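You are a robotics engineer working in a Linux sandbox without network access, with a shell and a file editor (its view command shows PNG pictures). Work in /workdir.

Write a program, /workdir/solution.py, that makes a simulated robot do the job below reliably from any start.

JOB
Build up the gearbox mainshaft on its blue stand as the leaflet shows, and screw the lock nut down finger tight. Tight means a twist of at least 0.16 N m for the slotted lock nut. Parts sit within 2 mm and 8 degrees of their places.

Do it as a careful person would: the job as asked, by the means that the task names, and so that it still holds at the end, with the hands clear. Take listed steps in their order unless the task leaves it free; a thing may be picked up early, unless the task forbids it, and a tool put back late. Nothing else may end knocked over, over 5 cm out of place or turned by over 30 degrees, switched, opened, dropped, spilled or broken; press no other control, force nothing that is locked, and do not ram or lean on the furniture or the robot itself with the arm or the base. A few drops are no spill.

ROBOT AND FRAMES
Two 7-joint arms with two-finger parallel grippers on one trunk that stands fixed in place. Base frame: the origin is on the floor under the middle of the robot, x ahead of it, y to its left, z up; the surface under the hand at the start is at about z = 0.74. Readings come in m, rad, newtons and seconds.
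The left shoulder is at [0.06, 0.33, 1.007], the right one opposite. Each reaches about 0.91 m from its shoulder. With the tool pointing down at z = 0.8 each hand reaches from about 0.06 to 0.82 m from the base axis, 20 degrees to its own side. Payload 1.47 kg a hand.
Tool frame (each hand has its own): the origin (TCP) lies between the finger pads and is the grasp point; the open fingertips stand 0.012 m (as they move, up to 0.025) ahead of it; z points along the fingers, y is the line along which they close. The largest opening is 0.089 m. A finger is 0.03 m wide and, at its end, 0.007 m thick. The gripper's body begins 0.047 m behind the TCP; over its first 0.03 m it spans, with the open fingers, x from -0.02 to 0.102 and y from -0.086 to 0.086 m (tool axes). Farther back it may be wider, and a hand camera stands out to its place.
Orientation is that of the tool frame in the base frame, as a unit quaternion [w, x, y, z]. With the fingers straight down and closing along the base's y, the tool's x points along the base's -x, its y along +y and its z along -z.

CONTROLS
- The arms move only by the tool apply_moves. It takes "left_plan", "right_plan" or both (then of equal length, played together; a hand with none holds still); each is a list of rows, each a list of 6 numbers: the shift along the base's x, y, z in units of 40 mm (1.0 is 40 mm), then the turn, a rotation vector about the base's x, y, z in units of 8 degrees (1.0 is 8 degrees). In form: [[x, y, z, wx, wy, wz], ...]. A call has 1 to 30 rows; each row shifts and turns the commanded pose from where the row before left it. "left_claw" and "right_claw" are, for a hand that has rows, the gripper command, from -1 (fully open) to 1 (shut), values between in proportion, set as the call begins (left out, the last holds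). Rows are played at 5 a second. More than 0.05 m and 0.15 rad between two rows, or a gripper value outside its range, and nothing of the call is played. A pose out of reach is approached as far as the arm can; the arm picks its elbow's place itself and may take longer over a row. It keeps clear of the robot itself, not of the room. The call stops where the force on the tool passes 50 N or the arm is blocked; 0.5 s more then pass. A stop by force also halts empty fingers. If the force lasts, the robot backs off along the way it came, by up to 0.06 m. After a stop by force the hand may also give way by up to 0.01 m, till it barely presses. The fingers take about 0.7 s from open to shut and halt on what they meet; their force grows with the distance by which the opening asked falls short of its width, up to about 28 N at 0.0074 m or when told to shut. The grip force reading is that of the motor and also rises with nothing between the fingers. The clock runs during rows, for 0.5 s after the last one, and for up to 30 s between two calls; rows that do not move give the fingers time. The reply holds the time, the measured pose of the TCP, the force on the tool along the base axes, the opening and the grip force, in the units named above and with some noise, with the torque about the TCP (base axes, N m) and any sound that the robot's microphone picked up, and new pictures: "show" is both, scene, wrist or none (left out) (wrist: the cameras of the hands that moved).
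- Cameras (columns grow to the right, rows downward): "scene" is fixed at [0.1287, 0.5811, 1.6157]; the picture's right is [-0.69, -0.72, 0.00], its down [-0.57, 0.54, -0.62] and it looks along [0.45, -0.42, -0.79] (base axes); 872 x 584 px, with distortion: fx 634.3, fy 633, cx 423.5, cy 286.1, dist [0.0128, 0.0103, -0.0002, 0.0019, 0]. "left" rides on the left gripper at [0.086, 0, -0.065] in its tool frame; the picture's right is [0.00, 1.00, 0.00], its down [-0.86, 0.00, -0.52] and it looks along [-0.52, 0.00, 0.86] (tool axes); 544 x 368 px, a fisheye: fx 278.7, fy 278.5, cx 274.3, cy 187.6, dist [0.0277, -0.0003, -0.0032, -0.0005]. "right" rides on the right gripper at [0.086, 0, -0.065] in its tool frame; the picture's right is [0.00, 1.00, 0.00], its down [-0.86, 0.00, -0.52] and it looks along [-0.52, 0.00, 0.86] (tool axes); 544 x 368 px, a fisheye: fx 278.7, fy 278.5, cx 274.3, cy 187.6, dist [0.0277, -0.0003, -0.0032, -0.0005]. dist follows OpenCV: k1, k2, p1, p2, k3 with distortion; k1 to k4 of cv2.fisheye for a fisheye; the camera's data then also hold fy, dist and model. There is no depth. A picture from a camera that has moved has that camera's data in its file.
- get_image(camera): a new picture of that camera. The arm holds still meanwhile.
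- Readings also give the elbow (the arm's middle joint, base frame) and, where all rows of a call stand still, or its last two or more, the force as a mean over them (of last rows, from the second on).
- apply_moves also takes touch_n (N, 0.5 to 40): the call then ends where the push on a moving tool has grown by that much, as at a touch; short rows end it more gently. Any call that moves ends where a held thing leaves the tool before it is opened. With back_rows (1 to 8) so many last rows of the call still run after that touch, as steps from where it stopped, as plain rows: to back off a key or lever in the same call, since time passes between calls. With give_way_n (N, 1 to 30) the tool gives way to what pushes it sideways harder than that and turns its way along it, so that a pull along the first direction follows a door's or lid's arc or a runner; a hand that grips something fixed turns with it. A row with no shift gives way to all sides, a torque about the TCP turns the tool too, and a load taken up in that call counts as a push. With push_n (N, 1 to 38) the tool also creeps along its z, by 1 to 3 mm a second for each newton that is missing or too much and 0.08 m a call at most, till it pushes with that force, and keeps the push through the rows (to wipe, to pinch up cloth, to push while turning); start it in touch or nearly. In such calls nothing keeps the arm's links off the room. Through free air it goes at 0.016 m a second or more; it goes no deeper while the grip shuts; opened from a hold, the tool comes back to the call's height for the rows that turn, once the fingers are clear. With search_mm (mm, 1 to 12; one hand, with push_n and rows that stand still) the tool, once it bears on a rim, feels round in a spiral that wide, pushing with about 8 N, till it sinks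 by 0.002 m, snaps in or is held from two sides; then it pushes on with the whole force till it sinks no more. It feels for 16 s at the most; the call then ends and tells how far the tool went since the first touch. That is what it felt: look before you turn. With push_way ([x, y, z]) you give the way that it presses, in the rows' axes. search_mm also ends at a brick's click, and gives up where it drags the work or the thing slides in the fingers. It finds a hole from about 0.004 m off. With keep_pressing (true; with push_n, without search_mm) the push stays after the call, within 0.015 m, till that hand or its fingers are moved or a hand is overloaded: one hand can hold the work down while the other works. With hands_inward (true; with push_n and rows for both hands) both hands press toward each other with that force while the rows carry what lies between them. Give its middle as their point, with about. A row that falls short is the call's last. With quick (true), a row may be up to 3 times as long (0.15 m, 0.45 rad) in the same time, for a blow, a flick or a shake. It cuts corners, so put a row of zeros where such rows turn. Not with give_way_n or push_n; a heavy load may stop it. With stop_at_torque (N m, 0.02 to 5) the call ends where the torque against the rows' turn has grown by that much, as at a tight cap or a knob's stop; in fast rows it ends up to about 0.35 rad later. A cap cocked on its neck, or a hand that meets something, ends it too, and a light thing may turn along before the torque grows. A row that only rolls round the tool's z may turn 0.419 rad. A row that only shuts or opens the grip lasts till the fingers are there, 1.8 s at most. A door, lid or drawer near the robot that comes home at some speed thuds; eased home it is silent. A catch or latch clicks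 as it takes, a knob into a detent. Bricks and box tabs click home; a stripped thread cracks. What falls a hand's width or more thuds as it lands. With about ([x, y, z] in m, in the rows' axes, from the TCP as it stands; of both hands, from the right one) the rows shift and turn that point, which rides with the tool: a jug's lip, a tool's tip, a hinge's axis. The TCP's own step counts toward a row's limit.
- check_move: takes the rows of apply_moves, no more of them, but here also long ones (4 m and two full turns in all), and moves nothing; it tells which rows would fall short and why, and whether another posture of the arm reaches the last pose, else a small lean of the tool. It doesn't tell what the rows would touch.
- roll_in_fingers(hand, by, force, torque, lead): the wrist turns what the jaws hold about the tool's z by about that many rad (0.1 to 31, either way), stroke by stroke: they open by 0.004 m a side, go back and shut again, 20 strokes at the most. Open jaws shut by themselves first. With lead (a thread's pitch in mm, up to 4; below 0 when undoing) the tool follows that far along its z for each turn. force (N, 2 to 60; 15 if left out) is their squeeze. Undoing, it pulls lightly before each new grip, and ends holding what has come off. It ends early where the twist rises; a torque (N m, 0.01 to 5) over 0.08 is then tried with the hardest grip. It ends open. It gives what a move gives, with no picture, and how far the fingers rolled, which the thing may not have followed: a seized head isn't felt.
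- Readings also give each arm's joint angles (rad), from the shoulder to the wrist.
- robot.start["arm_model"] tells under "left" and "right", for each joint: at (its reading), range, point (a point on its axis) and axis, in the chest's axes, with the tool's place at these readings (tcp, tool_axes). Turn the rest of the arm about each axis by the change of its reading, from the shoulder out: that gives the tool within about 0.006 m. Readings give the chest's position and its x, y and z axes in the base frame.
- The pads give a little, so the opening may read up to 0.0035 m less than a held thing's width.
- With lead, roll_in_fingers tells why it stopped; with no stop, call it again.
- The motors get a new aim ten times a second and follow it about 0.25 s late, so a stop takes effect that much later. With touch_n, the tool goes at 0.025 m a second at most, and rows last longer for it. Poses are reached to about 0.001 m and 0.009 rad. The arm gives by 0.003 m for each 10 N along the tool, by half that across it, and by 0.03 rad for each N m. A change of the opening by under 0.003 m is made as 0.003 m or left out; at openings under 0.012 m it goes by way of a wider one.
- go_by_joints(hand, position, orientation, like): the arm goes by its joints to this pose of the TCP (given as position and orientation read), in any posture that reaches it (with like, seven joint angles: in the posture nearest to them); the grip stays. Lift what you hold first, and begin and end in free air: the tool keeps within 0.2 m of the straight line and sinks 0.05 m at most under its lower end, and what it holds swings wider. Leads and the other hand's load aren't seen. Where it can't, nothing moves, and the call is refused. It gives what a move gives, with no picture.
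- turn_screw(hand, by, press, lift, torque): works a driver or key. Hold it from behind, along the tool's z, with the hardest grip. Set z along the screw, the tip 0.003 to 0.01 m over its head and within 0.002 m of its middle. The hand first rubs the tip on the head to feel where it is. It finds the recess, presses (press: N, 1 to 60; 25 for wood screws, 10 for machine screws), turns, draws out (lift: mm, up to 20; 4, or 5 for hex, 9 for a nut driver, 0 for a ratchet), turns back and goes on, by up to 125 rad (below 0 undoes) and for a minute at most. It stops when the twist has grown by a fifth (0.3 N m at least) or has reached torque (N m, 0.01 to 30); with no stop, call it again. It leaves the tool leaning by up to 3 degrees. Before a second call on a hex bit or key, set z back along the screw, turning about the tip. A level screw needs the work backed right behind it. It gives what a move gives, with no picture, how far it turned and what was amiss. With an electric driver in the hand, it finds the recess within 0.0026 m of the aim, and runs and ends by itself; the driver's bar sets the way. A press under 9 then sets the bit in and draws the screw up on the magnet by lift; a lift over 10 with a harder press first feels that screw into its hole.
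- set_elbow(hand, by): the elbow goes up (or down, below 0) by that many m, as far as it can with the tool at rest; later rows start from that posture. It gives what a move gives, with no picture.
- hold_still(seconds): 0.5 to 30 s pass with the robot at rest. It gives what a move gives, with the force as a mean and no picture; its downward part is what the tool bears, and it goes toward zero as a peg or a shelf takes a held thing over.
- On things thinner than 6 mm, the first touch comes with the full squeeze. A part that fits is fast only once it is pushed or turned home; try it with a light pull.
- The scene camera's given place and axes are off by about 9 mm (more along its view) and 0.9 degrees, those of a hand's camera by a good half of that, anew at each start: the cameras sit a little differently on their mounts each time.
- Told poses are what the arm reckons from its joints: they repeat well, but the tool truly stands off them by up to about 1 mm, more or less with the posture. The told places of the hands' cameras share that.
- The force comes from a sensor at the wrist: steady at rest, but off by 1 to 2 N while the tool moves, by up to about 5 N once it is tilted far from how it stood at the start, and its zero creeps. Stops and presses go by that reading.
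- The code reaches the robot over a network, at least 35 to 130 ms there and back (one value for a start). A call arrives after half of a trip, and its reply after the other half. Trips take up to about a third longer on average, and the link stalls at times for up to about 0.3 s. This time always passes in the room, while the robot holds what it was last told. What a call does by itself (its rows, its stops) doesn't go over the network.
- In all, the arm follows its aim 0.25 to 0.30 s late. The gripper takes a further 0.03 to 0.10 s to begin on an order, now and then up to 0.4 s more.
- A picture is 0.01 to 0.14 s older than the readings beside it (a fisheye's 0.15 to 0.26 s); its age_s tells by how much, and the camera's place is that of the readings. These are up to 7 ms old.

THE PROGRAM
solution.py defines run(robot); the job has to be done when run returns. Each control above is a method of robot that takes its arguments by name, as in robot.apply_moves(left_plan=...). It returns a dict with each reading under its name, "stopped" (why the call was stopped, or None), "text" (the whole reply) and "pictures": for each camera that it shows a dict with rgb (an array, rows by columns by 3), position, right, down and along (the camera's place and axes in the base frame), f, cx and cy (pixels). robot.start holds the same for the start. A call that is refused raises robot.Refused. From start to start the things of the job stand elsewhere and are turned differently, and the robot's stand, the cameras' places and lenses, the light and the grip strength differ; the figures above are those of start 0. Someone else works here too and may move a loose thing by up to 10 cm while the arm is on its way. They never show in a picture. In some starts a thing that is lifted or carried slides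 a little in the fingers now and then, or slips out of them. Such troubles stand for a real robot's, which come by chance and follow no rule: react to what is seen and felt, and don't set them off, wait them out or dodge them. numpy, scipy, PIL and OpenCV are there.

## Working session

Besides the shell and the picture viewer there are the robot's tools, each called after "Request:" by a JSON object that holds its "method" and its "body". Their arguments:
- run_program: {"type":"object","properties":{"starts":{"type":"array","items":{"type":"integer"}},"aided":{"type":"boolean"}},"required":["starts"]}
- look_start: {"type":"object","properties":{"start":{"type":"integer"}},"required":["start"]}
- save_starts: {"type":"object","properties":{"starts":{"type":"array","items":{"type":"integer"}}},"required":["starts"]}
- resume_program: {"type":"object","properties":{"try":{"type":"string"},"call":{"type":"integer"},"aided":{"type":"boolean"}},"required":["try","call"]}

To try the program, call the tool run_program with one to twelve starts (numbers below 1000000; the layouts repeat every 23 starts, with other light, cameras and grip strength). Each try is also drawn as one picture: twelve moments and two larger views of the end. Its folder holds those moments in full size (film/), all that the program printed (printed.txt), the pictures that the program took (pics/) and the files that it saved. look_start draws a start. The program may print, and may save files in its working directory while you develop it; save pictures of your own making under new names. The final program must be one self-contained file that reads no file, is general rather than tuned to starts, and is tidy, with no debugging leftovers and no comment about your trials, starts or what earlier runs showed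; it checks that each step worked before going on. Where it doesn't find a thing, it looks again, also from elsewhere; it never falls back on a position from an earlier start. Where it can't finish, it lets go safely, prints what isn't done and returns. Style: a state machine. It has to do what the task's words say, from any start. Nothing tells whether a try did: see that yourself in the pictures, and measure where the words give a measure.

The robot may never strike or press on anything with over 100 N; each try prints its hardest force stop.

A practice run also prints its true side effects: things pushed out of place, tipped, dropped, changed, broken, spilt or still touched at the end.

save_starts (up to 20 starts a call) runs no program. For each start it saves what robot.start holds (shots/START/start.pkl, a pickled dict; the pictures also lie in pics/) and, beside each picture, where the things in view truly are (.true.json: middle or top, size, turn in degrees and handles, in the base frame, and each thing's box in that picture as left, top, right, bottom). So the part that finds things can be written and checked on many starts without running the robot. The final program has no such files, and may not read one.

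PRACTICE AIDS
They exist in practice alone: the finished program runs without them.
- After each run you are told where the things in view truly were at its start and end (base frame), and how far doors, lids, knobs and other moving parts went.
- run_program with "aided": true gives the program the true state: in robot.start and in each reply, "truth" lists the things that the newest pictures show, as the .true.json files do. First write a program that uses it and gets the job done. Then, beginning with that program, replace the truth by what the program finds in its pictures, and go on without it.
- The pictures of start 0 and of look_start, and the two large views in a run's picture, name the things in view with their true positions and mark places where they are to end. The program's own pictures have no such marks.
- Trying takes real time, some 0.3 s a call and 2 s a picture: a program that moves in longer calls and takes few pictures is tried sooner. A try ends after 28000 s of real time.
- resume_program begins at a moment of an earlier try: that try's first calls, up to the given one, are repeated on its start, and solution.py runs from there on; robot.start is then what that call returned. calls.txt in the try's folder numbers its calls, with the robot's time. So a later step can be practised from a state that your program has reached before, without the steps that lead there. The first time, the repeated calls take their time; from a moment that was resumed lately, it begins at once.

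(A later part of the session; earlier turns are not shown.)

```bash
cd /workdir && cat src/e_view.py src/f_fit.py
```

```text
def to_tones(rgb):
    """Brightness, blueness and greenness, all on a log scale."""
    red, green, blue = np.log(rgb + np.float32(12)).transpose(2, 0, 1)
    return np.dstack([(red + green + blue) / 3, blue - red, green - (red + blue) / 2])


class View:
    """One picture of a hand camera. `mount` corrects the told place (3) and axes (3) of the camera."""

    def __init__(self, picture, mount, width):
        self.rgb = np.ascontiguousarray(picture["rgb"])
        self.told_p = np.array(picture["position"], float)
        self.told_R = rot(rotvec(np.array([picture["right"], picture["down"], picture["along"]]).T))
        self.focal = np.array([picture["f"], picture["fy"]])
        self.middle = np.array([picture["cx"], picture["cy"]])
        self.bend = np.array([*picture["dist"][3::-1], 1.0])
        self.width = width
        tones = to_tones(self.rgb[::4, ::4]).reshape(-1, 3)
        self.wood = np.median(tones[tones[:, 1] < np.percentile(tones[:, 1], 12) + 0.17], 0)
        self.remount(mount)

    def remount(self, mount):
        self.p, self.R = self.told_p + self.told_R @ mount[:3], self.told_R @ rot(mount[3:])
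        rows, columns = np.indices(self.rgb.shape[:2])
        free = (np.hypot(columns - self.middle[0], rows - self.middle[1]) < 1.06 * self.focal[0]).astype(np.uint8)
        for finger in finger_points(self.width):
            outline = self.pixel((finger - LENS) @ LENS_AXES @ self.told_R.T + self.told_p)
            cv2.fillConvexPoly(free, cv2.convexHull(outline.astype(np.int32)), 0)
        self.free = cv2.erode(free, np.ones((7, 7), np.uint8), borderValue=0)

    def tones(self, points):
        """Tones at a grid of points, less those of the wooden bench, and whether the picture shows the points."""
        pixels = self.pixel(points).astype(np.float32)
        return np.dstack([to_tones(cv2.remap(self.rgb, pixels, None, cv2.INTER_CUBIC)) - self.wood,
                          cv2.remap(self.free, pixels, None, cv2.INTER_NEAREST)])

    def shows(self, place, radius=0.02):
        return self.tones(place + radius * circle(6)[None])[..., 3].all()

    def pixel(self, points):
        local = (points - self.p) @ self.R
        aside = np.hypot(local[..., 0], local[..., 1]) + 1e-12
        angle = np.arctan2(aside, local[..., 2])
        bent = angle * np.polyval(self.bend, angle ** 2)
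        return local[..., :2] * (bent / aside)[..., None] * self.focal + self.middle

    def ray(self, pixels):
        """Directions, in camera axes, in which these pixels look."""
        flat = (pixels - self.middle) / self.focal
        angle = bent = np.linalg.norm(flat, axis=-1, keepdims=True)
        for _ in range(8):
            angle = bent / np.polyval(self.bend, angle ** 2)
        return np.concatenate([unit(flat) * np.sin(angle), np.cos(angle)], -1)

    def keypoints(self):
        """Rays to the keypoints, and their looks. They are sought strip by strip, which needs little memory."""
        grey = cv2.resize(cv2.cvtColor(self.rgb, cv2.COLOR_RGB2GRAY), None, fx=2, fy=2, interpolation=cv2.INTER_CUBIC)
        free = cv2.resize(self.free, None, fx=2, fy=2)
        finder = cv2.SIFT_create(700, contrastThreshold=0.01, enable_precise_upscale=True)
        pixels, looks = [], []
        for left in range(0, grey.shape[1], 224):
            strip = np.s_[:, max(left - 48, 0):left + 272]
            columns = np.arange(grey.shape[1])[strip[1]]
            points, found = finder.detectAndCompute(grey[strip], free[strip] * (columns // 224 == left // 224))
            pixels += [(point.pt[0] + columns[0], point.pt[1]) for point in points]
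            looks += list(found) if points else []
        return self.ray(np.array(pixels) / 2 - 0.25), np.sqrt(looks / np.sum(looks, 1, keepdims=True))


def nearest(views, place, room):
    """The views that show a place with nothing in the way, the closest first."""
    views = [view for view in views if view.shows(place) and room.sight(place, unit(view.p - place)) > 0]
    return sorted(views, key=lambda view: np.linalg.norm(view.p - place))


def calibrate(views):
    """The mount that makes rays to the same keypoint meet."""
    features = [view.keypoints() for view in views]
    matches = []
    for i in range(len(views)):
        for j in range(i + 1, len(views)):
            likeness = features[i][1] @ features[j][1].T
            rows, best = np.arange(len(likeness)), likeness.argmax(1)
            second, first = np.sqrt(np.maximum(1 - np.partition(likeness, -2, 1)[:, -2:], 0)).T
            good = (first < 0.8 * second) & (likeness.argmax(0)[best] == rows)
            matches += [(i, j, *features[i][0][k], *features[j][0][best[k]]) for k in rows[good]]
    matches = np.array(matches)
    one, other = matches[:, :2].astype(int).T

    def meet(mount):
        R = np.array([view.told_R @ rot(mount[3:]) for view in views])
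        p = np.array([view.told_p + view.told_R @ mount[:3] for view in views])
        a, b = np.einsum("nij,nj->ni", R[one], matches[:, 2:5]), np.einsum("nij,nj->ni", R[other], matches[:, 5:])
        base, normal = p[other] - p[one], np.cross(a, b)
        sine = np.linalg.norm(normal, axis=1)
        s, t = ((np.cross(base, ray) * normal).sum(1) / sine ** 2 for ray in (b, a))
        miss = (base * normal).sum(1) / sine / np.hypot(s, t) * views[0].focal[0]
        return miss, p[one] + a * s[:, None], (np.minimum(s, t) > 0.1) & (sine > 0.1)

    mount = np.zeros(6)
    for gate, scale in ((25, 4), (6, 1), (2, 0.4), (1.2, 0.3)):
        miss, places, ahead = meet(mount)
        use = ahead & (abs(miss) < gate) & (abs(places[:, 2] - BENCH - 0.14) < 0.18) & (places[:, 0] < 1.1)
        if use.sum() < 60:
            raise Trouble("too few keypoints to calibrate the camera")
        mount = least_squares(lambda x: meet(x)[0][use], mount, loss="cauchy", f_scale=scale,
                              x_scale=[MM] * 3 + [0.003] * 3).x
    return mount
RUN = 4


@dataclass(eq=False)
class Kind:
    """A body of revolution. Sizes are given in mm and kept in m."""
    name: str
    diameter: float
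    bore: float
    height: float
    rims: tuple             # radii of the circles on the top face; the first two enclose a plain ring
    colour: tuple           # of that ring, as in View.tones
    skirts: tuple = ()      # radius and depth of lower circles that show on the near side
    teeth: float = 0.0      # how deep they are
    belt: tuple = None      # from and up to which height it has its full diameter
    splines: int = 0

    def __post_init__(self):
        self.belt = MM * np.array(self.belt or (0, self.height))
        self.diameter, self.bore, self.height = MM * self.diameter, MM * self.bore, MM * self.height
        self.rims, self.skirts = MM * np.array(self.rims), MM * np.array(self.skirts).reshape(-1, 2)
        self.thin, self.tube = self.height < 8 * MM, self.height > 0.7 * self.diameter
        self.edges, self.tangents, self.lengths = self.outline()
        toothed = np.hypot(*self.edges[:2]) > self.diameter / 2 - self.teeth * MM
        self.blur = np.float32(MM * (0.8 + 0.35 * self.teeth * toothed))

    def outline(self):
        """Short runs of edge points, for an eye on the side of +x and the top face at z = 0."""
        runs = []
        arcs = [(r, 0.8 * MM, 8, np.pi) for r in self.rims] + [(r, depth, 4, 1.35) for r, depth in self.skirts]
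        for radius, depth, count, half in arcs:
            turn = (np.arange(count * RUN) + 0.5) / (count * RUN) * 2 * half - half
            ring = np.stack([np.cos(turn), np.sin(turn), 0 * turn], 1)
            runs += [(points * radius - UP * depth, np.cross(UP, points), 2 * half * radius / count)
                     for points in ring.reshape(count, RUN, 3)]
        for side in (-1, 1) if len(self.skirts) == 1 else ():
            radius, depth = self.skirts[0]
            runs.append((np.linspace([0, side * radius, -0.1 * depth], [0, side * radius, -0.9 * depth], RUN),
                         np.tile(UP, (RUN, 1)), depth))
        edges, tangents, lengths = (np.array(column, np.float32) for column in zip(*runs))
        return edges.reshape(-1, 3).T, tangents.reshape(-1, 3).T, lengths


BRIGHT, GREY, BLACK = (0.1, 0.48, -0.06), (-0.25, 0.53, -0.07), (-0.7, 0.53, -0.07)
BRONZE, BRASS, RED = (0.0, -0.44, 0.03), (0.2, -0.15, 0.14), (-0.2, -0.28, -0.38)
THRUST_WASHER = Kind("bronze thrust washer", 48, 26, 3, (12.9, 23.8), BRONZE)
LARGE_NEEDLES = Kind("large needle bearing", 32, 25.5, 26, (12.8, 15.8), BRIGHT, [(15.6, 25.5)])
LARGE_GEAR = Kind("large gear", 65, 32, 26, (16, 20.9), BRIGHT, [(26, 6), (31, 9), (31.5, 25)], 4, belt=(0, 17))
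SYNCHRO_RING = Kind("brass synchro ring", 52, 43, 6, (20.7, 25.2), BRASS, teeth=2)
HUB = Kind("splined hub", 50, 25, 16, (12, 24), BLACK, [(24.3, 15.5)], 2, splines=6)
SLEEVE = Kind("grooved sleeve", 60, 52, 21, (26.1, 29.7), BRIGHT, [(29.7, 21)], splines=18)
SMALL_NEEDLES = Kind("small needle bearing", 28, 21.5, 24, (10.5, 13.7), RED, [(13.6, 24)])
MEDIUM_GEAR = Kind("medium gear", 59, 28, 24, (13.9, 27.7), GREY, [(28.5, 15)], 4, belt=(8, 24))
SPACER = Kind("black spacer", 34, 22, 15, (11, 16.8), BLACK, [(16.7, 15)])
SMALL_GEAR = Kind("small gear", 47, 21, 18, (9.8, 21.7), GREY, [(22.7, 17)], 4, splines=6)
BALL_BEARING = Kind("ball bearing", 40, 17, 12, (12, 16.8, 8.5, 19.7), BLACK)
STEEL_WASHER = Kind("steel washer", 32, 17, 2.5, (8.2, 15.8), BRIGHT)
LOCK_NUT = Kind("slotted lock nut", 32, 16, 12, (8.3, 15.6), BLACK, [(15.5, 12)])
SHAFT_TIP = Kind("shaft tip", 13.5, 12, 18, (2, 6.4), BRIGHT, [(7.5, 17)])

# Only the two gears with a cone look different when they are upside down.
UPSIDE_DOWN = {
    LARGE_GEAR: Kind("large gear", 65, 32, 26, (16, 30.7), GREY, [(31.5, 16)], 4, belt=(9, 26)),
    MEDIUM_GEAR: Kind("medium gear", 59, 28, 24, (14, 20.9), BRIGHT, [(26, 6), (28, 9), (28.5, 23)], 4, belt=(0, 16))}
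ONE_WAY_UP = [*UPSIDE_DOWN, *UPSIDE_DOWN.values(), LOCK_NUT]

# The leaflet's order, with the height of each seat over the bench.
STEPS = [(THRUST_WASHER, 0.044), (LARGE_NEEDLES, 0.047), (LARGE_GEAR, 0.047), (SYNCHRO_RING, 0.067), (HUB, 0.073),
         (SLEEVE, 0.0706), (SYNCHRO_RING, 0.089), (SMALL_NEEDLES, 0.089), (MEDIUM_GEAR, 0.089), (SPACER, 0.113),
         (SMALL_GEAR, 0.128), (BALL_BEARING, 0.146), (STEEL_WASHER, 0.158), (LOCK_NUT, 0.1605)]


def lowest(kind, middles, axes):
    """Height of the lowest point of a part."""
    upright = abs(axes[..., 2])
    aslant = np.sqrt(np.maximum(1 - upright ** 2, 0))
    rim = (kind.height / 2 - kind.belt[0]) * upright + kind.diameter / 2 * aslant
    return middles[..., 2] - np.maximum(rim, kind.height / 2 * upright + (kind.diameter / 2 - kind.belt[0]) * aslant)


def resting(kind, middles, axes):
    """Favours poses in which a part rests on the bench, on a board or, if it is thin, on a peg."""
    low = lowest(kind, middles, axes)
    return -((low - np.clip(low, BENCH - MM, PEG_SEAT if kind.thin else BOARD)) / 0.012) ** 2


@dataclass(eq=False)
class Part:
    kind: Kind
    middle: np.ndarray
    axis: np.ndarray
    score: float = 0.0

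    @property
    def foot(self):
        return self.middle - self.axis * self.kind.height / 2

    @property
    def tilt(self):
        return angle_between(self.axis, UP)

    @property
    def lying(self):
        return 60 * DEG < self.tilt < 120 * DEG

    @property
    def low(self):
        return lowest(self.kind, self.middle, self.axis)

    @property
    def lies_flat(self):
        """Whether it is too thin and too low for the fingertips to pass below it."""
        return self.kind.thin and self.low < BOARD + 4 * MM

    @property
    def gripped(self):
        """The width between the pads, of a part that is given in tool axes."""
        return self.kind.height if abs(self.axis[1]) > 0.7 else self.kind.diameter

    def repeats(self, other):
        return self.kind.name == other.kind.name and np.linalg.norm((self.middle - other.middle)[:2]) < 0.012

    def moved(self, p, R):
        return Part(self.kind, p + R @ self.middle, R @ self.axis, self.score)

    def laid_on(self, ground):
        return self.moved(UP * (ground - self.low), np.eye(3))

    def outline(self):
        ring = circle(12) @ tilt_to(self.axis).T * self.kind.diameter / 2
        return np.vstack([self.foot + ring, self.foot, 2 * self.middle - self.foot + ring])

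    def prism(self):
        radius = np.hypot(self.kind.diameter, self.kind.height * min(1, 2.5 * np.sin(self.tilt))) / 2
        return Prism(self.middle, 2 * self.middle[2] - self.low, radius)


def apart(a, b, half):
    """How much two tones differ: from 0 to 1, and 0.5 at a distance of `half`."""
    distance = np.sqrt(((a - b) ** 2) @ np.float32([1, 1.7, 3.8, 0]))
    return distance / (distance + np.float32(half))


class Crops:
    """Small undistorted pictures of one place, cut from several views, to fit parts to."""
    SIZE, SPAN = 192, 0.11

    def __init__(self, views, place):
        self.eyes, self.scale = np.array([view.p for view in views]), self.SIZE / self.SPAN
        ticks = (np.arange(self.SIZE) - self.SIZE / 2) / self.scale
        lenses, tiles = [], []
        for view in views:
            along = unit(place - view.p)
            right = unit(np.cross(view.R[:, 1], along))
            down = np.cross(along, right)
            tiles.append(view.tones(place + ticks[None, :, None] * right + ticks[:, None, None] * down))
            zoom = np.linalg.norm(place - view.p) * self.scale
            lenses.append([zoom * right + self.SIZE / 2 * along, zoom * down + self.SIZE / 2 * along, along])
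        self.lenses, self.sharp = np.array(lenses), np.vstack(tiles)
        self.soft = np.vstack([cv2.GaussianBlur(tile, (0, 0), 0.9 * MM * self.scale) for tile in tiles])

    def sample(self, pixels, soft):
        """Mean tones of each run of pixels, which are indexed by pose, view, coordinate and point."""
        poses, views = pixels.shape[:2]
        columns = pixels[:, :, 0].reshape(poses * views, -1)
        rows = np.clip(pixels[:, :, 1], 0, self.SIZE - 1) + self.SIZE * np.arange(views, dtype=np.float32)[:, None]
        tones = cv2.remap(self.soft if soft else self.sharp, columns, rows.reshape(columns.shape), cv2.INTER_LINEAR)
        runs = cv2.resize(tones, (tones.shape[1] // RUN, len(tones)), interpolation=cv2.INTER_AREA)
        return runs.reshape(poses, views, -1, 4)

    def edges(self, kind, middles, axes, soft=False):
        """Tones outside and inside each run of edge points, whether the run shows, and the tones of the face."""
        to_eye = self.eyes - middles[:, None]
        up = axes[:, None] * np.sign((to_eye * axes[:, None]).sum(-1, keepdims=True))
        aside = unit(np.cross(up, to_eye))
        frame = (self.lenses @ np.stack([np.cross(aside, up), aside, up], -1)).astype(np.float32)
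        origin = (self.lenses @ (up * kind.height / 2 - to_eye)[..., None]).astype(np.float32)
        points, tangents = frame @ kind.edges + origin, frame @ kind.tangents
        pixels = points[:, :, :2] / points[:, :, 2:]
        tangents = tangents[:, :, :2] - pixels * tangents[:, :, 2:]
        normals = np.stack([-tangents[:, :, 1], tangents[:, :, 0]], 2)
        normals *= (kind.blur + np.float32(0.6 * MM * soft)) * np.float32(self.scale) / np.sqrt(
            normals[:, :, :1] ** 2 + normals[:, :, 1:] ** 2 + np.float32(1e-6))
        outer, inner = self.sample(pixels + normals, soft), self.sample(pixels - normals, soft)
        face = self.sample((pixels[..., :8 * RUN] + pixels[..., 8 * RUN:16 * RUN]) / 2, soft)
        weight = (face[..., 3:] > 0.95) + np.float32(1e-4)
        face = (face * weight).sum(2, keepdims=True) / weight.sum(2, keepdims=True)
        return outer, inner, np.minimum(outer[..., 3], inner[..., 3]) > 0.95, face

    def match(self, kind, middles, axes, soft):
        """How well the outline of this kind lies on edges in the pictures, at each pose."""
        outer, inner, shown, face = self.edges(kind, middles, axes, soft)
        evidence = apart(outer, inner, 0.4) - np.float32(0.25)
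        plain = apart(outer[:, :, :16], face, 0.4) - apart(inner[:, :, :16], face, 0.4)
        evidence[..., :16] += plain * np.repeat(np.float32([-0.6, 0.6]), 8)
        strange = (((face[:, :, 0, :3] - kind.colour) / [0.5, 0.14, 0.06]) ** 2).sum(-1)
        return ((evidence * shown) @ kind.lengths / kind.lengths.sum() - 0.25 * strange / (strange + 8)).mean(1)

    def ribs(self, part):
        """How plainly the wall of a part shows stripes along its axis, as the rollers of a needle bearing do."""
        aside = unit(np.cross(part.axis, self.eyes - part.middle))[:, None, None]
        turn, along = np.meshgrid(np.linspace(-0.85, 0.85, 28), np.linspace(-0.34, 0.34, 4 * RUN), indexing="ij")
        wall = np.cos(turn)[..., None] * np.cross(aside, part.axis) + np.sin(turn)[..., None] * aside
        points = part.middle + wall * part.kind.diameter / 2 + along[..., None] * part.kind.height * part.axis
        pixels = self.lenses @ (points.reshape(len(aside), -1, 3) - self.eyes[:, None]).transpose(0, 2, 1)
        shade = self.sample(np.float32(pixels[None, :, :2] / pixels[None, :, 2:]), False)[..., 0].reshape(-1, 28, 4)
        stripes = shade[:, 4:] + shade[:, :-4] - 2 * shade[:, 2:-2]
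        even, uneven = stripes.mean(2).std(1), stripes.std(2).mean(1)
        return np.mean(even / (even + uneven + 0.1))

    def judge(self, part):
        """How surely the part is of its kind: whole rims, a plain face of the right colour, walls below it."""
        kind, count = part.kind, 8 * len(part.kind.rims)
        outer, inner, shown, face = (tones[0] for tones in self.edges(kind, part.middle[None], part.axis[None]))
        contrast = np.where(shown, apart(outer, inner, 0.15), 0.4)
        rims = np.sort(contrast[:, :count].reshape(len(shown), -1, 8))[..., :3].mean()
        walls = contrast[:, count:].mean() - 0.6 if len(kind.skirts) else 0
        rough = np.where(shown[:, :16], apart(np.hstack([outer[:, :8], inner[:, 8:16]]), face, 0.15), 0.5).mean()
        strange = (((np.median(face[:, 0, :3], 0) - kind.colour) / [0.4, 0.12, 0.05]) ** 2).sum()
        rollers = 1.3 * (self.ribs(part) - 0.3) if part.lying and kind.tube else 0
        return rims - 1.5 * max(0.3 - rims, 0) - rough + 0.6 * walls - 0.16 * np.log1p(strange) + rollers

    def fit(self, part, shift, tilt, prior=None, rounds=9):
        """The best pose near that of the part, about as far off as `shift` and `tilt`."""
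        across = tilt_to(part.axis)[:, :2].T

        def poses(trials):
            axes = unit(part.axis + trials[..., 3:] @ across)
            return part.middle + trials[..., :3] + (part.axis - axes) * part.kind.height / 2, axes

        def score(trials, soft):
            return self.match(part.kind, *poses(trials), soft) + (prior(part.kind, *poses(trials)) if prior else 0)

        value, best = maximise(score, [*np.broadcast_to(shift, 3), tilt, tilt], rounds)
        return Part(part.kind, *poses(best), value)

    def best_pose(self, kind, place, fallen):
        """The best fit for a part of this kind that stands, leans or, if it is a tube or has fallen, lies here."""
        guesses = [(BENCH + 0.005 + kind.height / 2, UP, 0.004, 0.17)]
        if kind.thin:
            guesses += [(PEG_SEAT + kind.height / 2, UP, (0.007, 0.007, 0.001), 0.01)]
        elif kind.tube or fallen:
            guesses += [(BENCH + 0.003 + kind.diameter / 2, axis, 0.004, 0.2) for axis in circle(8)[:4]]
        return max((self.fit(Part(kind, np.array([*place[:2], z]), axis), shift, tilt, resting)
                    for z, axis, shift, tilt in guesses), key=lambda part: part.score)

    def search(self, kind, place, fallen):
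        """The best fit near the place. The edge of its cone tells which way up a gear is."""
        found = self.best_pose(kind, place, fallen)
        if kind not in UPSIDE_DOWN:
            return found
        coned, flat = sorted((found, self.best_pose(UPSIDE_DOWN[kind], place, fallen)), key=lambda p: p.kind.rims[1])
        best = max(coned, flat, key=lambda part: part.score)
        outer, inner, shown, _ = self.edges(coned.kind, best.middle[None], best.axis[None])
        return coned if np.median(np.where(shown, apart(outer, inner, 0.15), 0.3)[..., 8:16]) > 0.3 else flat


def centred(view, part, reach):
    """The part, shifted in its own plane to where the edges of its top face are the most concentric."""
    kind, cell = part.kind, 0.25 * MM
    across, half = tilt_to(part.axis)[:, :2].T, int((kind.diameter / 2 + 4 * reach) / cell)
    cells = np.moveaxis(np.indices((2 * half + 1, 2 * half + 1)), 0, -1) - half
    face = view.tones(part.middle + part.axis * kind.height / 2 + cell * cells @ across)
    dx, dy = np.gradient(cv2.GaussianBlur(face[..., :3] * np.float32([1, 1.3, 2]), (0, 0), 1.2), axis=(0, 1))
    slopes = np.dstack([(dx * dx).sum(2), 2 * (dx * dy).sum(2), (dy * dy).sum(2), face[..., 3]])
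    c, s = np.float32(circle(96)[:, :2]).T
    radii = np.arange(kind.bore / 2 - MM, kind.diameter / 2 + 1.2 * MM, cell)[:, None]

    def score(trials, _):
        x, y = (np.float32(half + (trials[:, k, None, None] + radii * way) / cell).reshape(-1, len(way))
                for k, way in enumerate((c, s)))
        xx, xy, yy, shown = np.moveaxis(cv2.remap(slopes, y, x, cv2.INTER_LINEAR), -1, 0)
        edge = np.sqrt(np.maximum(xx * c * c + xy * c * s + yy * s * s, 0))
        rings = (edge / (edge + 0.05) * shown).sum(1) / (shown.sum(1) + 8)
        return (rings.reshape(len(trials), -1) ** 3).mean(1)

    return part.moved(maximise(score, [reach, reach], 7, 60)[1] @ across, np.eye(3))
```

```bash
cd /workdir && cat src/g_chart.py src/h_grasp.py
```

```text
# Where the pegs for the thin parts stand on the right-hand board, from its middle.
PEGS = np.array([(0.108, 0.045, 0), (0.108, -0.045, 0), (0.025, -0.045, 0), (-0.110, -0.045, 0)])


def mosaic(views, height):
    """The median tones of all views on a level plane, and how many views show each cell."""
    points = np.dstack([GRID, np.full(GRID.shape[:2], height)])
    layers = np.full((len(views), *points.shape), np.inf, np.float16)
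    for layer, view in zip(layers, views):
        tones = view.tones(points)
        shown = (tones[..., 3] > 0) & (np.linalg.norm(points - view.p, axis=-1) < 0.56)
        layer[shown] = tones[shown, :3]
    count = np.isfinite(layers[..., 0]).sum(0)
    layers.sort(0)
    middle = sum(np.take_along_axis(layers, (np.maximum(count - k, 0) // 2)[None, ..., None], 0)[0] for k in (0, 1))
    return np.where(count[..., None] > 0, middle.astype(np.float32) / 2, 0), count


def find_rectangle(chart, half, top, allowed):
    """The prism of about this size along whose outline the chart steps up the most."""
    along = np.linspace(-0.9, 0.9, 16)
    outline = np.vstack([np.stack([along * 0 + side, along][::order], 1) for side in (-1, 1) for order in (-1, 1)])
    normals = np.trunc(outline)

    def step(x, y, yaw, a, b, reach):
        ends = (outline * np.stack([a, b], 1)[:, None] + reach * np.array([-normals, normals])[:, None]) @ [1, 1j]
        ends = ends * np.exp(1j * yaw)[:, None] + (x + 1j * y)[:, None]
        inner, outer = look_up(chart, np.stack([ends.real, ends.imag], -1))
        return (inner - outer).mean(1)

    places = GRID[::5, ::5][(allowed & (ndimage.uniform_filter(chart, int(min(half) / CELL)) > 0.6))[::5, ::5]]
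    if not len(places):
        raise Trouble("the stand or a board is not in sight")
    trials = np.array([(x, y, yaw, *half) for x, y in places for yaw in np.arange(-90, 90, 10) * DEG])
    start = trials[np.argmax(np.hstack([step(*some.T, 0.014) for some in np.array_split(trials, 18)]))]
    change = maximise(lambda trials, soft: step(*(start + trials).T, 0.006 if soft else 0.002),
                      [0.005, 0.005, 0.06, 0.003, 0.003], 12)[1]
    x, y, yaw, a, b = start + change
    return Prism((x, y), top, half=(a, b), yaw=yaw)


def round_things(odd):
    """Places where something round stands out in a chart, and how clearly it does."""
    odd, (x, y) = np.float32(odd), np.mgrid[-22:23, -22:23] * CELL
    radius, sector = np.hypot(x, y), np.arctan2(y, x) // (np.pi / 3) % 6
    response = 0
    for inner, outer in (0.006, 0.016), (0.011, 0.024), (0.019, 0.028), (0.016, 0.031):
        body, around = (radius > inner) & (radius < outer), (radius > outer + 0.004) & (radius < outer + 0.011)
        sectors = np.sort([cv2.filter2D(odd, -1, body * (sector == k) / body.sum() * 6) for k in range(6)], 0)
        inside = 0.5 * sectors.mean(0) + 0.5 * sectors[:2].mean(0)
        response = np.maximum(response, inside - 0.6 * cv2.filter2D(odd, -1, around / around.sum()))
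    peaks = (response == ndimage.maximum_filter(response, 15)) & (response > 0.15)
    return sorted(zip(GRID[peaks], np.minimum(response[peaks], 0.7)), key=lambda site: -site[1])[:60]


def share_out(kinds, fits):
    """One fit for each of the kinds, no two in one place, so that all together score the most."""
    groups = []
    for part in sorted(fits, key=lambda part: -part.score):
        group = next((g for g in groups if np.linalg.norm((g[None].middle - part.middle)[:2]) < 0.026), None)
        if group is None:
            groups.append(group := {None: part})
        group.setdefault(part.kind.name, part)
    scores = np.array([[group[kind.name].score if kind.name in group else -9 for group in groups] for kind in kinds])
    return [groups[j][kinds[i].name] for i, j in zip(*linear_sum_assignment(-scores)) if scores[i, j] > -9]


def unlikeness(tones, others, brightness=0.8):
    return np.linalg.norm((tones - others) * np.stack(np.broadcast_arrays(brightness, 2.5, 5), -1), axis=-1)


class Bench:
    """What stands on the bench: the stand's plate, the boards, tall things, the parts and other small things."""

    def __init__(self, views):
        self.backdrop, count = mosaic(views, BOARD)     # infinite where a part has been taken away
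        x, y, blueness = GRID[..., 0], GRID[..., 1], self.backdrop[..., 1]
        blue = ndimage.grey_closing(np.clip(blueness / 0.25 - 2.4, 0, 1), 11)
        self.plate = find_rectangle(blue, (0.045, 0.052), BENCH + 0.013, (count > 1) & (x < 0.8))
        stand, pale = self.plate.beside(GRID), np.clip(blueness / 0.3 - 0.3, 0, 1)
        self.boards = [find_rectangle(pale, (0.15, 0.098), BOARD, (stand < 0.3) & (x < 0.75) & (side > 0.1))
                       for side in (y - self.plate.middle[1], self.plate.middle[1] - y)]
        self.pegs = (PEGS @ rot(UP * self.boards[1].yaw).T)[:, :2] + self.boards[1].middle

        foreign = (pale > 0.5) & (self.off_boards(GRID) > 0.006) & (stand > 0.006)
        foreign = ndimage.binary_opening(foreign | (count == 0) & ((y > 0.5) | (x > 0.7)), np.ones((5, 5)))
        labels, number = ndimage.label(foreign)
        large = ndimage.sum(foreign, labels, np.arange(number + 1)) * CELL ** 2 > 0.007
        tall = ndimage.binary_opening(large[labels], np.ones((9, 9)))
        self.tall = np.float32(CELL * (ndimage.distance_transform_edt(~tall) - ndimage.distance_transform_edt(tall)))

        self.parts, self.clutter, self.bare_pegs = [], [], []
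        self.mistakes = []      # parts that were not found where a survey had put them

    def off_boards(self, places):
        return np.minimum(*(board.beside(places) for board in self.boards))

    def on_peg(self, place):
        return np.linalg.norm(self.pegs - place[:2], axis=1).min() < 0.012

    def note_taken(self, part):
        self.backdrop[part.prism().beside(GRID) < 0.004] = np.inf
        if self.on_peg(part.middle):
            self.bare_pegs.append(Prism(part.middle, BENCH + 0.024, part.kind.bore / 2 + 0.004))

    def find_parts(self, views, kinds, room):
        """Seeks these kinds where round things are, and the first of them above all where something has changed."""
        tones, boards, odd = mosaic(views, BOARD)[0], self.off_boards(GRID), 0
        white = np.median(tones[boards < -0.01], 0)
        for layer in tones, mosaic(views, BENCH + 0.023)[0]:
            share = np.where(abs(boards) < 0.012, np.clip(layer[..., 1] / white[1], 0, 1), boards < 0)
            odd = odd + np.clip(unlikeness(layer, share[..., None] * white, 0.8 + share) - 0.18, 0, 0.6)
        x, y = GRID[..., 0], GRID[..., 1]
        clear = (self.tall > np.where(y > 0.6, 0.03, 0.008)) & (self.plate.beside(GRID) > 0.002) & (x < 0.92)
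        things = [thing for thing in round_things(odd * clear * (x > 0.23)) if not self.on_peg(thing[0])]
        things += [(peg, 0.5) for peg in self.pegs]
        new = np.clip(2 * unlikeness(tones, self.backdrop) - 0.5, 0, odd) * (self.tall > 0) * (x > 0.23) * (x < 0.99)
        changes = round_things(np.sqrt(new) * (np.linalg.norm(GRID - self.plate.middle, axis=-1) > 0.035))
        self.parts = share_out(kinds, [*self.fits(views, room, things, dict.fromkeys(kinds), fallen=False),
                                       *self.fits(views, room, changes, kinds[:1], fallen=True)])
        self.clutter = [Prism(site, BENCH + 0.024, 0.013) for site, _ in things
                        if all(part.prism().beside(site) > 0.008 for part in self.parts)]

    def fits(self, views, room, sites, kinds, fallen):
        """Fits each of the kinds at each of the sites, and scores how likely it is to be there."""
        for site, clearness in sites:
            place = np.array([*site, BENCH + 0.02])
            near = nearest(views, place, room)
            if len(near) < 2:
                continue
            crops = Crops(near[:5], place)
            for kind in kinds:
                part = crops.search(kind, site, fallen)
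                part.score = crops.judge(part) + 0.3 * clearness - 0.3 * (0 if part.lying else min(part.tilt, 0.5))
                part.score += 0.2 + 0.15 * clearness if fallen else -0.25 * (part.kind is not kind)
                if self.on_peg(part.middle):
                    bare = any(peg.beside(part.middle) < 0 for peg in self.bare_pegs)
                    part.score += 0.25 if kind.thin and not bare else -0.25
                part.score -= 0.18 * sum(part.repeats(wrong) for wrong in self.mistakes)
                part.score -= 2 * max(np.linalg.norm(site - self.plate.middle) - 0.4, 0)
                yield part

    def ground(self, part):
        """The height of the ground under the part, and by how much a part that rests on it alone may seem to lean."""
        board, plate = self.off_boards(part.middle), self.plate.beside(part.middle)
        slack, edge = (25 if part.kind.thin else 10) * DEG, min(board, plate) - part.prism().radius
        if board < -3 * MM:
            return PEG_SEAT if self.on_peg(part.middle) else BOARD, slack
        return BENCH, slack if edge > MM else 4.5 * DEG if edge > -4 * MM else 0.0
HOVER = 0.055
LEANS = {50 * DEG: 0.0, 58 * DEG: 0.1, 68 * DEG: 0.5, 35 * DEG: 0.5, 18 * DEG: 0.9, 0.0: 0.8}


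def lowest_edge(width):
    """The point of the tool midway between the lowest corners of its leaning pads."""
    return np.array([-0.015, 0, fingertip(width)])


def pad_point(lean, width, shallow=0.0):
    """The point of the tool, level with the lowest edge of its leaning pads, that goes on a part's axis."""
    ahead = np.clip(3 * MM * (1 / np.tan(lean + 1e-3) - np.tan(lean)), -1.5 * MM, 15 * MM) + shallow
    return lowest_edge(width) + ahead * np.array([np.cos(lean), 0, np.sin(lean)])


def room_for_shaft(point, up):
    """How far the shaft may reach past a point of the tool before it meets the palm or the camera."""
    along = (GRIPPER_BODY - point) @ up
    in_way = np.linalg.norm(GRIPPER_BODY - point - along[:, None] * up, axis=1) < 0.0115
    return along[in_way].min(initial=1.0) - 3 * MM


def upright(held, heading, foot):
    """The pose of the tool that stands the held part upright with its foot at this place."""
    R = aim(heading, 0) @ tilt_to(-held.axis).T
    return foot - R @ held.foot, R


def can_stand(held):
    return angle_between(held.axis, -UP) < max(LEANS) + 5 * DEG and held.axis[0] > -0.2


def put_down(held, heading, place):
    """The pose of the tool that stands the held part on this place, on its rim if the hand would be too low."""
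    if can_stand(held):
        return upright(held, heading, place)
    axis = aim(heading, 0) @ held.axis
    R = tilt_to(axis * [1, 1, 0]) @ tilt_to(axis).T @ aim(heading, 0)
    return place + UP * held.kind.diameter / 2 - R @ held.middle, R


@dataclass
class Grasp:
    p: np.ndarray
    R: np.ndarray
    opening: float
    held: Part      # the part as it will sit in the fingers
    cost: float

    @property
    def away(self):
        """The way up along the pads."""
        return unit(UP - self.R[:, 1] * self.R[2, 1])


def holds(part):
    """Ways to hold a part: tool axes that will do, the part as it then sits in the fingers, and a cost."""
    kind, lying = part.kind, part.lying
    if part.lies_flat:
        ways = [(lean, 0.6 * MM, LEANS[lean]) for lean in (50 * DEG, 58 * DEG, 0.0)]
    elif kind.thin:
        ways = [(lean, -3 * MM, cost) for lean, cost in LEANS.items()]
    else:
        ways = [(lean, kind.belt[0] + rise, cost + 100 * rise) for lean, cost in LEANS.items()
                for rise in (3 * MM, 6 * MM, 10 * MM) if kind.belt[0] + rise < kind.belt[1] - 4.5 * MM]
    bearing = np.arctan2(part.axis[1], part.axis[0])
    turns = np.array([rot(UP * (bearing + turn)) for turn in np.arange(36) * 10 * DEG])
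    axes = [part.axis, -part.axis] if lying and kind not in ONE_WAY_UP else [part.axis]
    for axis, (lean, rise, cost) in product(axes, ways):
        up = aim(0, lean).T @ UP
        middle = pad_point(lean, kind.diameter, 2.5 * MM * lying) + up * (kind.height / 2 - rise)
        yield tilt_to(axis) @ turns @ aim(0, lean), Part(kind, middle, up), cost
    for lean, quarter, shallow in product((0, 25 * DEG, 45 * DEG), range(4), (0, kind.height / 3)) if lying else ():
        R, width = turns[9 * quarter] @ aim(0, lean), kind.height if quarter % 2 else kind.diameter
        held = Part(kind, pad_point(lean, width, shallow) + 5 * MM * R.T @ UP, R.T @ part.axis)
        yield rot(np.outer(np.arange(-2, 3) * 10 * DEG, part.axis)) @ R, held, 2.0 + lean + 150 * shallow


def handiest(hand, options, room):
    """The cheapest of these grasps that the arm can reach, or None."""
    options.sort(key=lambda grasp: grasp.cost)
    best = None
    for first in range(0, len(options), 120):
        some = options[first:first + 120]
        if best and best.cost < some[0].cost:
            break
        p, R = np.array([grasp.p for grasp in some]), np.array([grasp.R for grasp in some])
        q, strain = hand.arm.postures(p, R)
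        above, reached = hand.arm.solve(p + HOVER * np.array([grasp.away for grasp in some]), R, q, 14)
        gap = np.minimum(hand.arm_gaps(q, room), hand.arm_gaps(above, room))
        extra = strain + 0.1 * abs(q - hand.q).max(1) + 20 * np.maximum(0.025 - gap, 0)
        for i in np.flatnonzero(reached & np.isfinite(strain) & (gap > 0.004)):
            some[i].cost += extra[i]
            best = some[i] if best is None or some[i].cost < best.cost else best
    return best


def plan_grasp(hand, part, room, suits):
    """The best grasp that the hand can reach, or None. Holds that suit the next step come first."""
    options, margin = [], (0.25 if part.lies_flat else 1.5) * MM
    for (R, held, cost), (slack, extra) in product(holds(part), ((16 * MM, 0), (8 * MM, 0.5))):
        p, opening = part.middle - R @ held.middle, min(held.gripped + slack, WIDEST)
        points = placed(np.vstack([gripper_points(opening), *finger_points(held.gripped)]), p, R)
        free = np.flatnonzero((points[..., 2].min(1) > BENCH + margin) & (TRUNK.beside(points).min(1) > 0.03))
        free = free[room.clearance(points[free], 0.004).min(1) > margin]
        tight = 1 - room.clearance(points[free] + 0.004 * UP, 0.012).min(1) / 0.012
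        cost += extra + (0 if suits(held) else 5)
        options += [Grasp(p[i], R[i], opening, held, cost + 2 * squeeze ** 2) for i, squeeze in zip(free, tight)]
    return handiest(hand, options, room)


def plan_drag(hand, part, room):
    """A pose of the shut fingertips in the bore, on the face or behind a lying part, and a shift into the open."""
    shifts, body = 0.05 * circle(12), part.prism()
    spot = np.array([*part.middle[:2], part.low if part.lying else body.top])
    freedom = room.clearance(np.array([*spot[:2], BENCH]) + np.linspace(0.4, 1, 3)[:, None, None] * shifts).sum(0)
    freedom -= 0.5 * np.linalg.norm((spot + shifts - RESTS[hand.side][0])[:, :2], axis=1)
    R = np.array([aim(heading * DEG, lean * DEG) for heading, lean in product(range(0, 360, 15), (35, 50, 62))])
    offsets = -body.radius - np.array([0.012, 0.024]) if part.lying else [0.0, part.kind.rims[:2].mean()]
    for shift in shifts[np.argsort(-freedom)[:7]] * (1.5 if part.lying else 1):
        options = []
        for cost, offset in enumerate(offsets):
            p = spot + offset * unit(shift) - R @ lowest_edge(0) - 0.012 * part.lying * unit(R[:, :, 2] * [1, 1, 0])
            points = placed(gripper_points(0), p + 4 * MM * UP, R) + np.linspace(0, shift, 3)[:, None, None]
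            free = (room.clearance(points, 0.004) > 2 * MM) & (TRUNK.beside(points) > 0.03)
            free &= Room([body]).clearance(points[0]) > 2 * MM
            options += [Grasp(p[i], R[i], 0.0, None, 2.0 * cost) for i in np.flatnonzero(free.all((0, 2)))]
        if best := handiest(hand, options, room):
            return best, shift
    raise Trouble("neither hand can reach it")
```

```bash
cd /workdir && grep -n "large needle\|needle" runs/039_start222/log.txt | head -40; cat lg.sh; cat dev.py
```

```text
63:   found large needle bearing [ 0.6875 -0.2556  0.7519] 1 0.38 
69:   found small needle bearing [ 0.519  -0.273   0.7497] 0 0.48 
154:== locate step 1 large needle bearing attempts 0 t=181 cpu=37 real=311
164:   measure large needle bearing at [ 0.6862 -0.2551  0.753 ] tilt 0.0 score 0.47 | err [ 0.2 -1.1  0. ] true tilt 0 yaw 9.0
165:== pick step 1 large needle bearing attempts 0 t=192 cpu=38 real=319
172:   measure large needle bearing at [ 0.6862 -0.2551  0.753 ] tilt 0.0 score 0.45 | err [ 0.2 -1.1  0. ] true tilt 0 yaw 9.0
183:== thread step 1 large needle bearing attempts 0 t=208 cpu=39 real=330
193:   in hand large needle bearing at [0.6401 0.0755 0.94  ] tilt 0.1 score 0.21 | err [-0.9 -1.5 -1. ] true tilt 1 yaw -22.0 held [-0.0075  0.0009  0.0173] [ 0.766  -0.0001 -0.6428]
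205:== check step 1 large needle bearing attempts 0 t=239 cpu=39 real=363
211:== reseat step 1 large needle bearing attempts 1 t=245 cpu=39 real=367
224:   in hand large needle bearing at [0.6402 0.0782 0.8159] tilt 0.8 score 0.13 | err [ 0.2  1.2 13.9] true tilt 0 yaw -22.0 held [-0.0077  0.0005  0.0154] [ 0.8502 -0.0005 -0.5264]
275:== check step 1 large needle bearing attempts 1 t=453 cpu=39 real=822
283:== reseat step 1 large needle bearing attempts 2 t=460 cpu=39 real=826
293:   in hand large needle bearing at [0.6397 0.0781 0.8156] tilt 0.2 score 0.17 | err [-0.3  1.1 14.6] true tilt 0 yaw -23.0 held [-0.009   0.001   0.0165] [ 0.8464  0.     -0.5325]
320:== check step 1 large needle bearing attempts 2 t=540 cpu=39 real=991
327:== reseat step 1 large needle bearing attempts 3 t=547 cpu=39 real=995
338:   in hand large needle bearing at [0.6401 0.0778 0.8166] tilt 0.1 score 0.15 | err [ 0.1  0.8 14.6] true tilt 0 yaw -22.0 held [-0.0083  0.0006  0.0149] [ 0.8489 -0.0004 -0.5285]
375:== check step 1 large needle bearing attempts 3 t=688 cpu=40 real=1291
384:== reseat step 1 large needle bearing attempts 4 t=696 cpu=40 real=1295
394:   in hand large needle bearing at [0.6398 0.0783 0.8166] tilt 0.2 score 0.14 | err [-0.2  1.3 14.6] true tilt 0 yaw -11.0 held [-0.0084  0.0008  0.0154] [ 0.8441  0.     -0.5362]
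416:== check step 1 large needle bearing attempts 4 t=759 cpu=40 real=1413
422:== reseat step 1 large needle bearing attempts 5 t=765 cpu=40 real=1416
433:   in hand large needle bearing at [0.6398 0.0768 0.8166] tilt 0.2 score 0.12 | err [-0.2 -0.2 14.6] true tilt 0 yaw -10.0 held [-0.007   0.0004  0.0174] [ 0.851   0.0001 -0.5252]
476:== check step 1 large needle bearing attempts 5 t=941 cpu=40 real=1815
485:== reseat step 1 large needle bearing attempts 6 t=950 cpu=40 real=1820
495:   in hand large needle bearing at [0.6396 0.0781 0.8164] tilt 0.1 score 0.15 | err [-0.4  1.1 14.4] true tilt 0 yaw 1.0 held [-0.0081  0.0012  0.0153] [ 0.8466 -0.0001 -0.5323]
512:== check step 1 large needle bearing attempts 6 t=999 cpu=41 real=1926
520:== reseat step 1 large needle bearing attempts 7 t=1006 cpu=41 real=1930
530:   in hand large needle bearing at [0.6392 0.0779 0.8165] tilt 0.4 score 0.15 | err [-0.8  0.9 14.5] true tilt 0 yaw 2.0 held [-0.008   0.0015  0.0161] [ 0.8469 -0.0002 -0.5317]
560:== check step 1 large needle bearing attempts 7 t=1106 cpu=41 real=2135
839:== locate step 7 small needle bearing attempts 0 t=1394 cpu=54 real=2406
849:   measure small needle bearing at [ 0.5177 -0.273   0.752 ] tilt 0.0 score 0.45 | err [ 0.7 -1.   0. ] true tilt 0 yaw -171.0
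850:== pick step 7 small needle bearing attempts 0 t=1404 cpu=54 real=2414
856:   measure small needle bearing at [ 0.5178 -0.2729  0.752 ] tilt 0.0 score 0.42 | err [ 0.8 -0.9  0. ] true tilt 0 yaw -171.0
865:== thread step 7 small needle bearing attempts 0 t=1418 cpu=55 real=2424
875:   in hand small needle bearing at [0.6415 0.0759 0.9401] tilt 0.1 score 0.17 | err [ 0.5 -1.1  0.1] true tilt 0 yaw -158.0 held [-0.0077 -0.0005  0.018 ] [ 0.7657  0.0001 -0.6432]
886:== check step 7 small needle bearing attempts 0 t=1445 cpu=56 real=2455
#!/bin/bash
# lg.sh run pattern lines
awk -v p="$2" 'index($0,p){f=1} f' /workdir/runs/$1/log.txt | sed -E 's/ +(left|right) joints allow.*//; s/stopped in row [0-9]+ \((left|right) hand\): //; s/the force on the tool changed by as much as was asked.*/TOUCH/; s/\{.d.: //; s/, 0.0, 0.0, 0.0\]/]/; s/l apply_ //' | cut -c1-${4:-260} | head -${3:-60}
"""Development wrapper: logs calls and compares estimates with the truth (aided runs only)."""
import sys, time, json, pickle, functools, traceback
import built
from built import *
np.set_printoptions(precision=4, suppress=True, linewidth=200)
LOG = open('log.txt', 'w', buffering=1)
def log(*a): print(*a, file=LOG)
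class Spy:
    def __init__(s, robot):
        s.r, s.start, s.Refused, s.n, s.truth, s.t, s.np, s.pics = robot, robot.start, robot.Refused, 0, [], 0, 0, []
        s.seen = {}
    def __getattr__(s, name):
        f = getattr(s.r, name)
        def g(**k):
            s.n += 1
            try: r = f(**k)
            except s.Refused as e:
                log(f'  #{s.n} {name} REFUSED {e}'); raise
            if name == 'get_image':
                s.truth = r.get('truth') or []; s.np += 1; s.seen.update({n: [(t['centre'], t.get('tilt'), t.get('yaw')) for t in s.truth if t['name'] == n and 'centre' in t] for n in {t['name'] for t in s.truth}})
                log(f'  #{s.n} image {k["camera"]} (pic {s.np})'); return r
            s.t = r['t']; side = k.get('hand') or ('right' if 'right_plan' in k else 'left')
            a = {x: y for x, y in k.items() if not x.endswith('_plan') and x not in ('hand', 'like', 'orientation', 'position')}
            pl = k.get(side + '_plan')
            if pl is not None: a['d'] = (np.sum(pl, 0) * [40, 40, 40, 8, 8, 8]).round(1).tolist(); a['n'] = len(pl)
            extra = [f'{x}={r[x]}' for x in r if not x.startswith(("left_", "right_", "chest", "left j", "right j")) and x not in ('t', 'text', 'pictures', 'truth', 'stopped')]
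            log(f'  #{s.n} t={s.t:.1f} {side[0]} {name[:6]} {a} -> p={np.array(r[side+"_position"])} w={r[side+"_width"]:.4f} F={np.array(r[side+"_contact_force"])} T={np.array(r[side+"_torque"])}', r['stopped'] or '', *extra)
            return r
        return g
def true_of(spy, name, near):
    c = [t for t in spy.truth if t['name'] == name and 'centre' in t]
    return min(c, key=lambda t: np.linalg.norm(near - t['centre'])) if c else None
def cmp(spy, part):
    t = true_of(spy, part.kind.name, part.middle)
    s = f'{part.kind.name} at {part.middle} tilt {part.tilt/DEG:.1f} score {part.score:.2f}' + ' INV' * (part.kind in UPSIDE_DOWN.values())
    return s + (f' | err {((part.middle-t["centre"])*1e3).round(1)} true tilt {t["tilt"]} yaw {t["yaw"]}' if t else ' | no truth')
def instrument(spy):
    def wrap(cls, name, after=None, before=None):
        if not hasattr(cls, name): return
        f = getattr(cls, name)
        @functools.wraps(f)
        def g(self, *a, **k):
            if before: before(self, *a)
            try: r = f(self, *a, **k)
            except Trouble as e:
                log(f'!! {name}: {e}'); raise
            if after: after(self, r, *a)
            return r
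        setattr(cls, name, g)
    for n in STATES:
        wrap(Job, n, before=lambda j, n=n: log(f'== {n} step {j.step} {j.kind.name} attempts {j.attempts} t={spy.t:.0f} cpu={time.process_time():.0f} real={time.time()-T0:.0f}'))
    wrap(Job, 'measure', lambda j, r, *a: log('   measure', cmp(spy, j.part)))
    wrap(Job, 'look_in_hand', lambda j, r: log('   in hand', cmp(spy, j.left.held.moved(j.left.p, j.left.R)), 'held', j.left.held.middle, j.left.held.axis), lambda j: log('   before ', j.left.held.middle, j.left.held.axis))
    wrap(Job, 'gauge_shaft', lambda j, r: log('   tip', j.tip, 'heading', j.heading / DEG, 'feel', j.feel_error, [t for t in spy.truth if 'shaft' in t['name']][:1]))
    wrap(Job, 'work_down', lambda j, r, *a: log('   foot over seat', round((j.foot[2] - j.seat) * 1e3, 1), r))
    wrap(Job, 'survey', lambda j, r: [log('   found', p.kind.name, p.middle, round(p.tilt / DEG), round(p.score, 2), 'INV' * (p.kind in UPSIDE_DOWN.values())) for p in j.bench.parts] + [log('   truly', spy.seen.get(j.kind.name))])
    pg = built.plan_grasp
    def plan(*a, **k):
        g = pg(*a, **k)
        log('   grasp', a[0].side, g and f'lean {np.arctan2(g.held.axis[0],-g.held.axis[2])/DEG:.0f} open {g.opening:.3f} cost {g.cost:.2f} p {g.p} y {g.R[:,1].round(2)}'); return g
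    built.plan_grasp = plan
STATES = [n for n in 'survey gauge_shaft locate pick drag set_aside turn_over thread press check reseat tighten recover finish give_up'.split()]
T0 = time.time()
def inject(spy):
    import os, random
    plans = json.load(open('/workdir/plans.json')) if os.path.exists('/workdir/plans.json') else {}
    key = ','.join(f'{x:.4f}' for x in spy.start['left_position'] + spy.start['right_position'])
    plan = {int(k): list(v) for k, v in plans.get(key, {}).items()}
    log('plan', plan); rnd = random.Random(key); thread = Job.thread
    def injected(j):
        if j.step == plans.get('stop', {}).get(key): j.set_down(*j.free_place()); log('STOP'); return None
        if not plan.get(j.step): return thread(j)
        what, h = plan[j.step].pop(0), j.left
        log('** inject', what, j.kind.name)
        if what == 'drop':
            class Done(Exception): pass
            jump, left = h.jump, [rnd.uniform(0.06, 0.16)]
            def cut(*a):
                jump(*a)
                if np.linalg.norm((h.p - j.tip)[:2]) < left[0]: raise Done
            h.jump = cut
            try: h.travel(*upright(h.held, j.heading, j.tip + 0.035 * UP), j.room())
            except Done: pass
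            del h.jump
            log('** dropping at', h.p); h.play([[0.] * 6], left_claw=float(max(-1, 1 - 2 * (h.width + .006) / WIDEST))); h.held = None
        elif what == 'plate':
            room, best = j.room(), None
            off = (0.036 if j.step > 2 else 0.033) + j.kind.diameter / 2
            for z in np.arange(0.757, 0.92, 0.01):
                c = [upright(h.held, hd, j.on_axis(z) + off * level(a)) for a in [rnd.uniform(0, 6.28) for _ in range(4)] for hd in np.arange(24) * 15 * DEG]
                p, R = map(np.array, zip(*c)); q, s = h.arm.postures(p, R)
                ok = np.isfinite(s) & (s < 1) & (room.clearance(placed(h.outline(h.width + .008), p, R)).min(1) > 2 * MM) & (h.arm_gaps(q, room) > .01)
                if ok.any(): best = p[ok.argmax()], R[ok.argmax()]; break
            h.travel(best[0] + 0.05 * UP, best[1], room); h.slide(*best, step=.008, touch=5)
            log('** releasing at', j.foot - j.tip); h.grip(h.width + .008); h.slide(h.p + 0.05 * UP)
        else:
            if what == 'rim': h.held = Part(j.kind, h.held.middle, -h.held.axis)
            if what == 'invert': j.turn_over()
            j.set_down(*j.free_place())
        raise Trouble('injected')
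    Job.thread = injected
    pick = Job.pick
    def forced(j):
        if plan.get(j.step, [0])[:1] != ['drag']: return pick(j)
        plan[j.step].pop(0); log('** inject drag', j.kind.name, j.part.middle); return j.drag
    Job.pick = forced
def run(robot):
    import os
    spy = Spy(robot); instrument(spy); inject(spy)
    try:
        if os.path.exists('/workdir/resume.json'):
            c = json.load(open('/workdir/resume.json')); spy.start = {**pickle.load(open(f'/workdir/shots/{c["start"]}/start.pkl', 'rb')), **robot.start, **robot.hold_still(seconds=0.5)}
            j = Job(spy); j.step = c['step']; j.survey(); j.tip, j.heading, j.feel_error = np.array(c['tip']), c['heading'] * DEG, c['feel']
            real = j.survey; j.survey = lambda: (setattr(j, 'survey', real), j.locate)[1]; j.run()
        else: built.run(spy)
    except Exception:
        log(traceback.format_exc()); raise
    log(f'END t={spy.t:.0f} cpu={time.process_time():.0f} real={time.time()-T0:.0f}')
```

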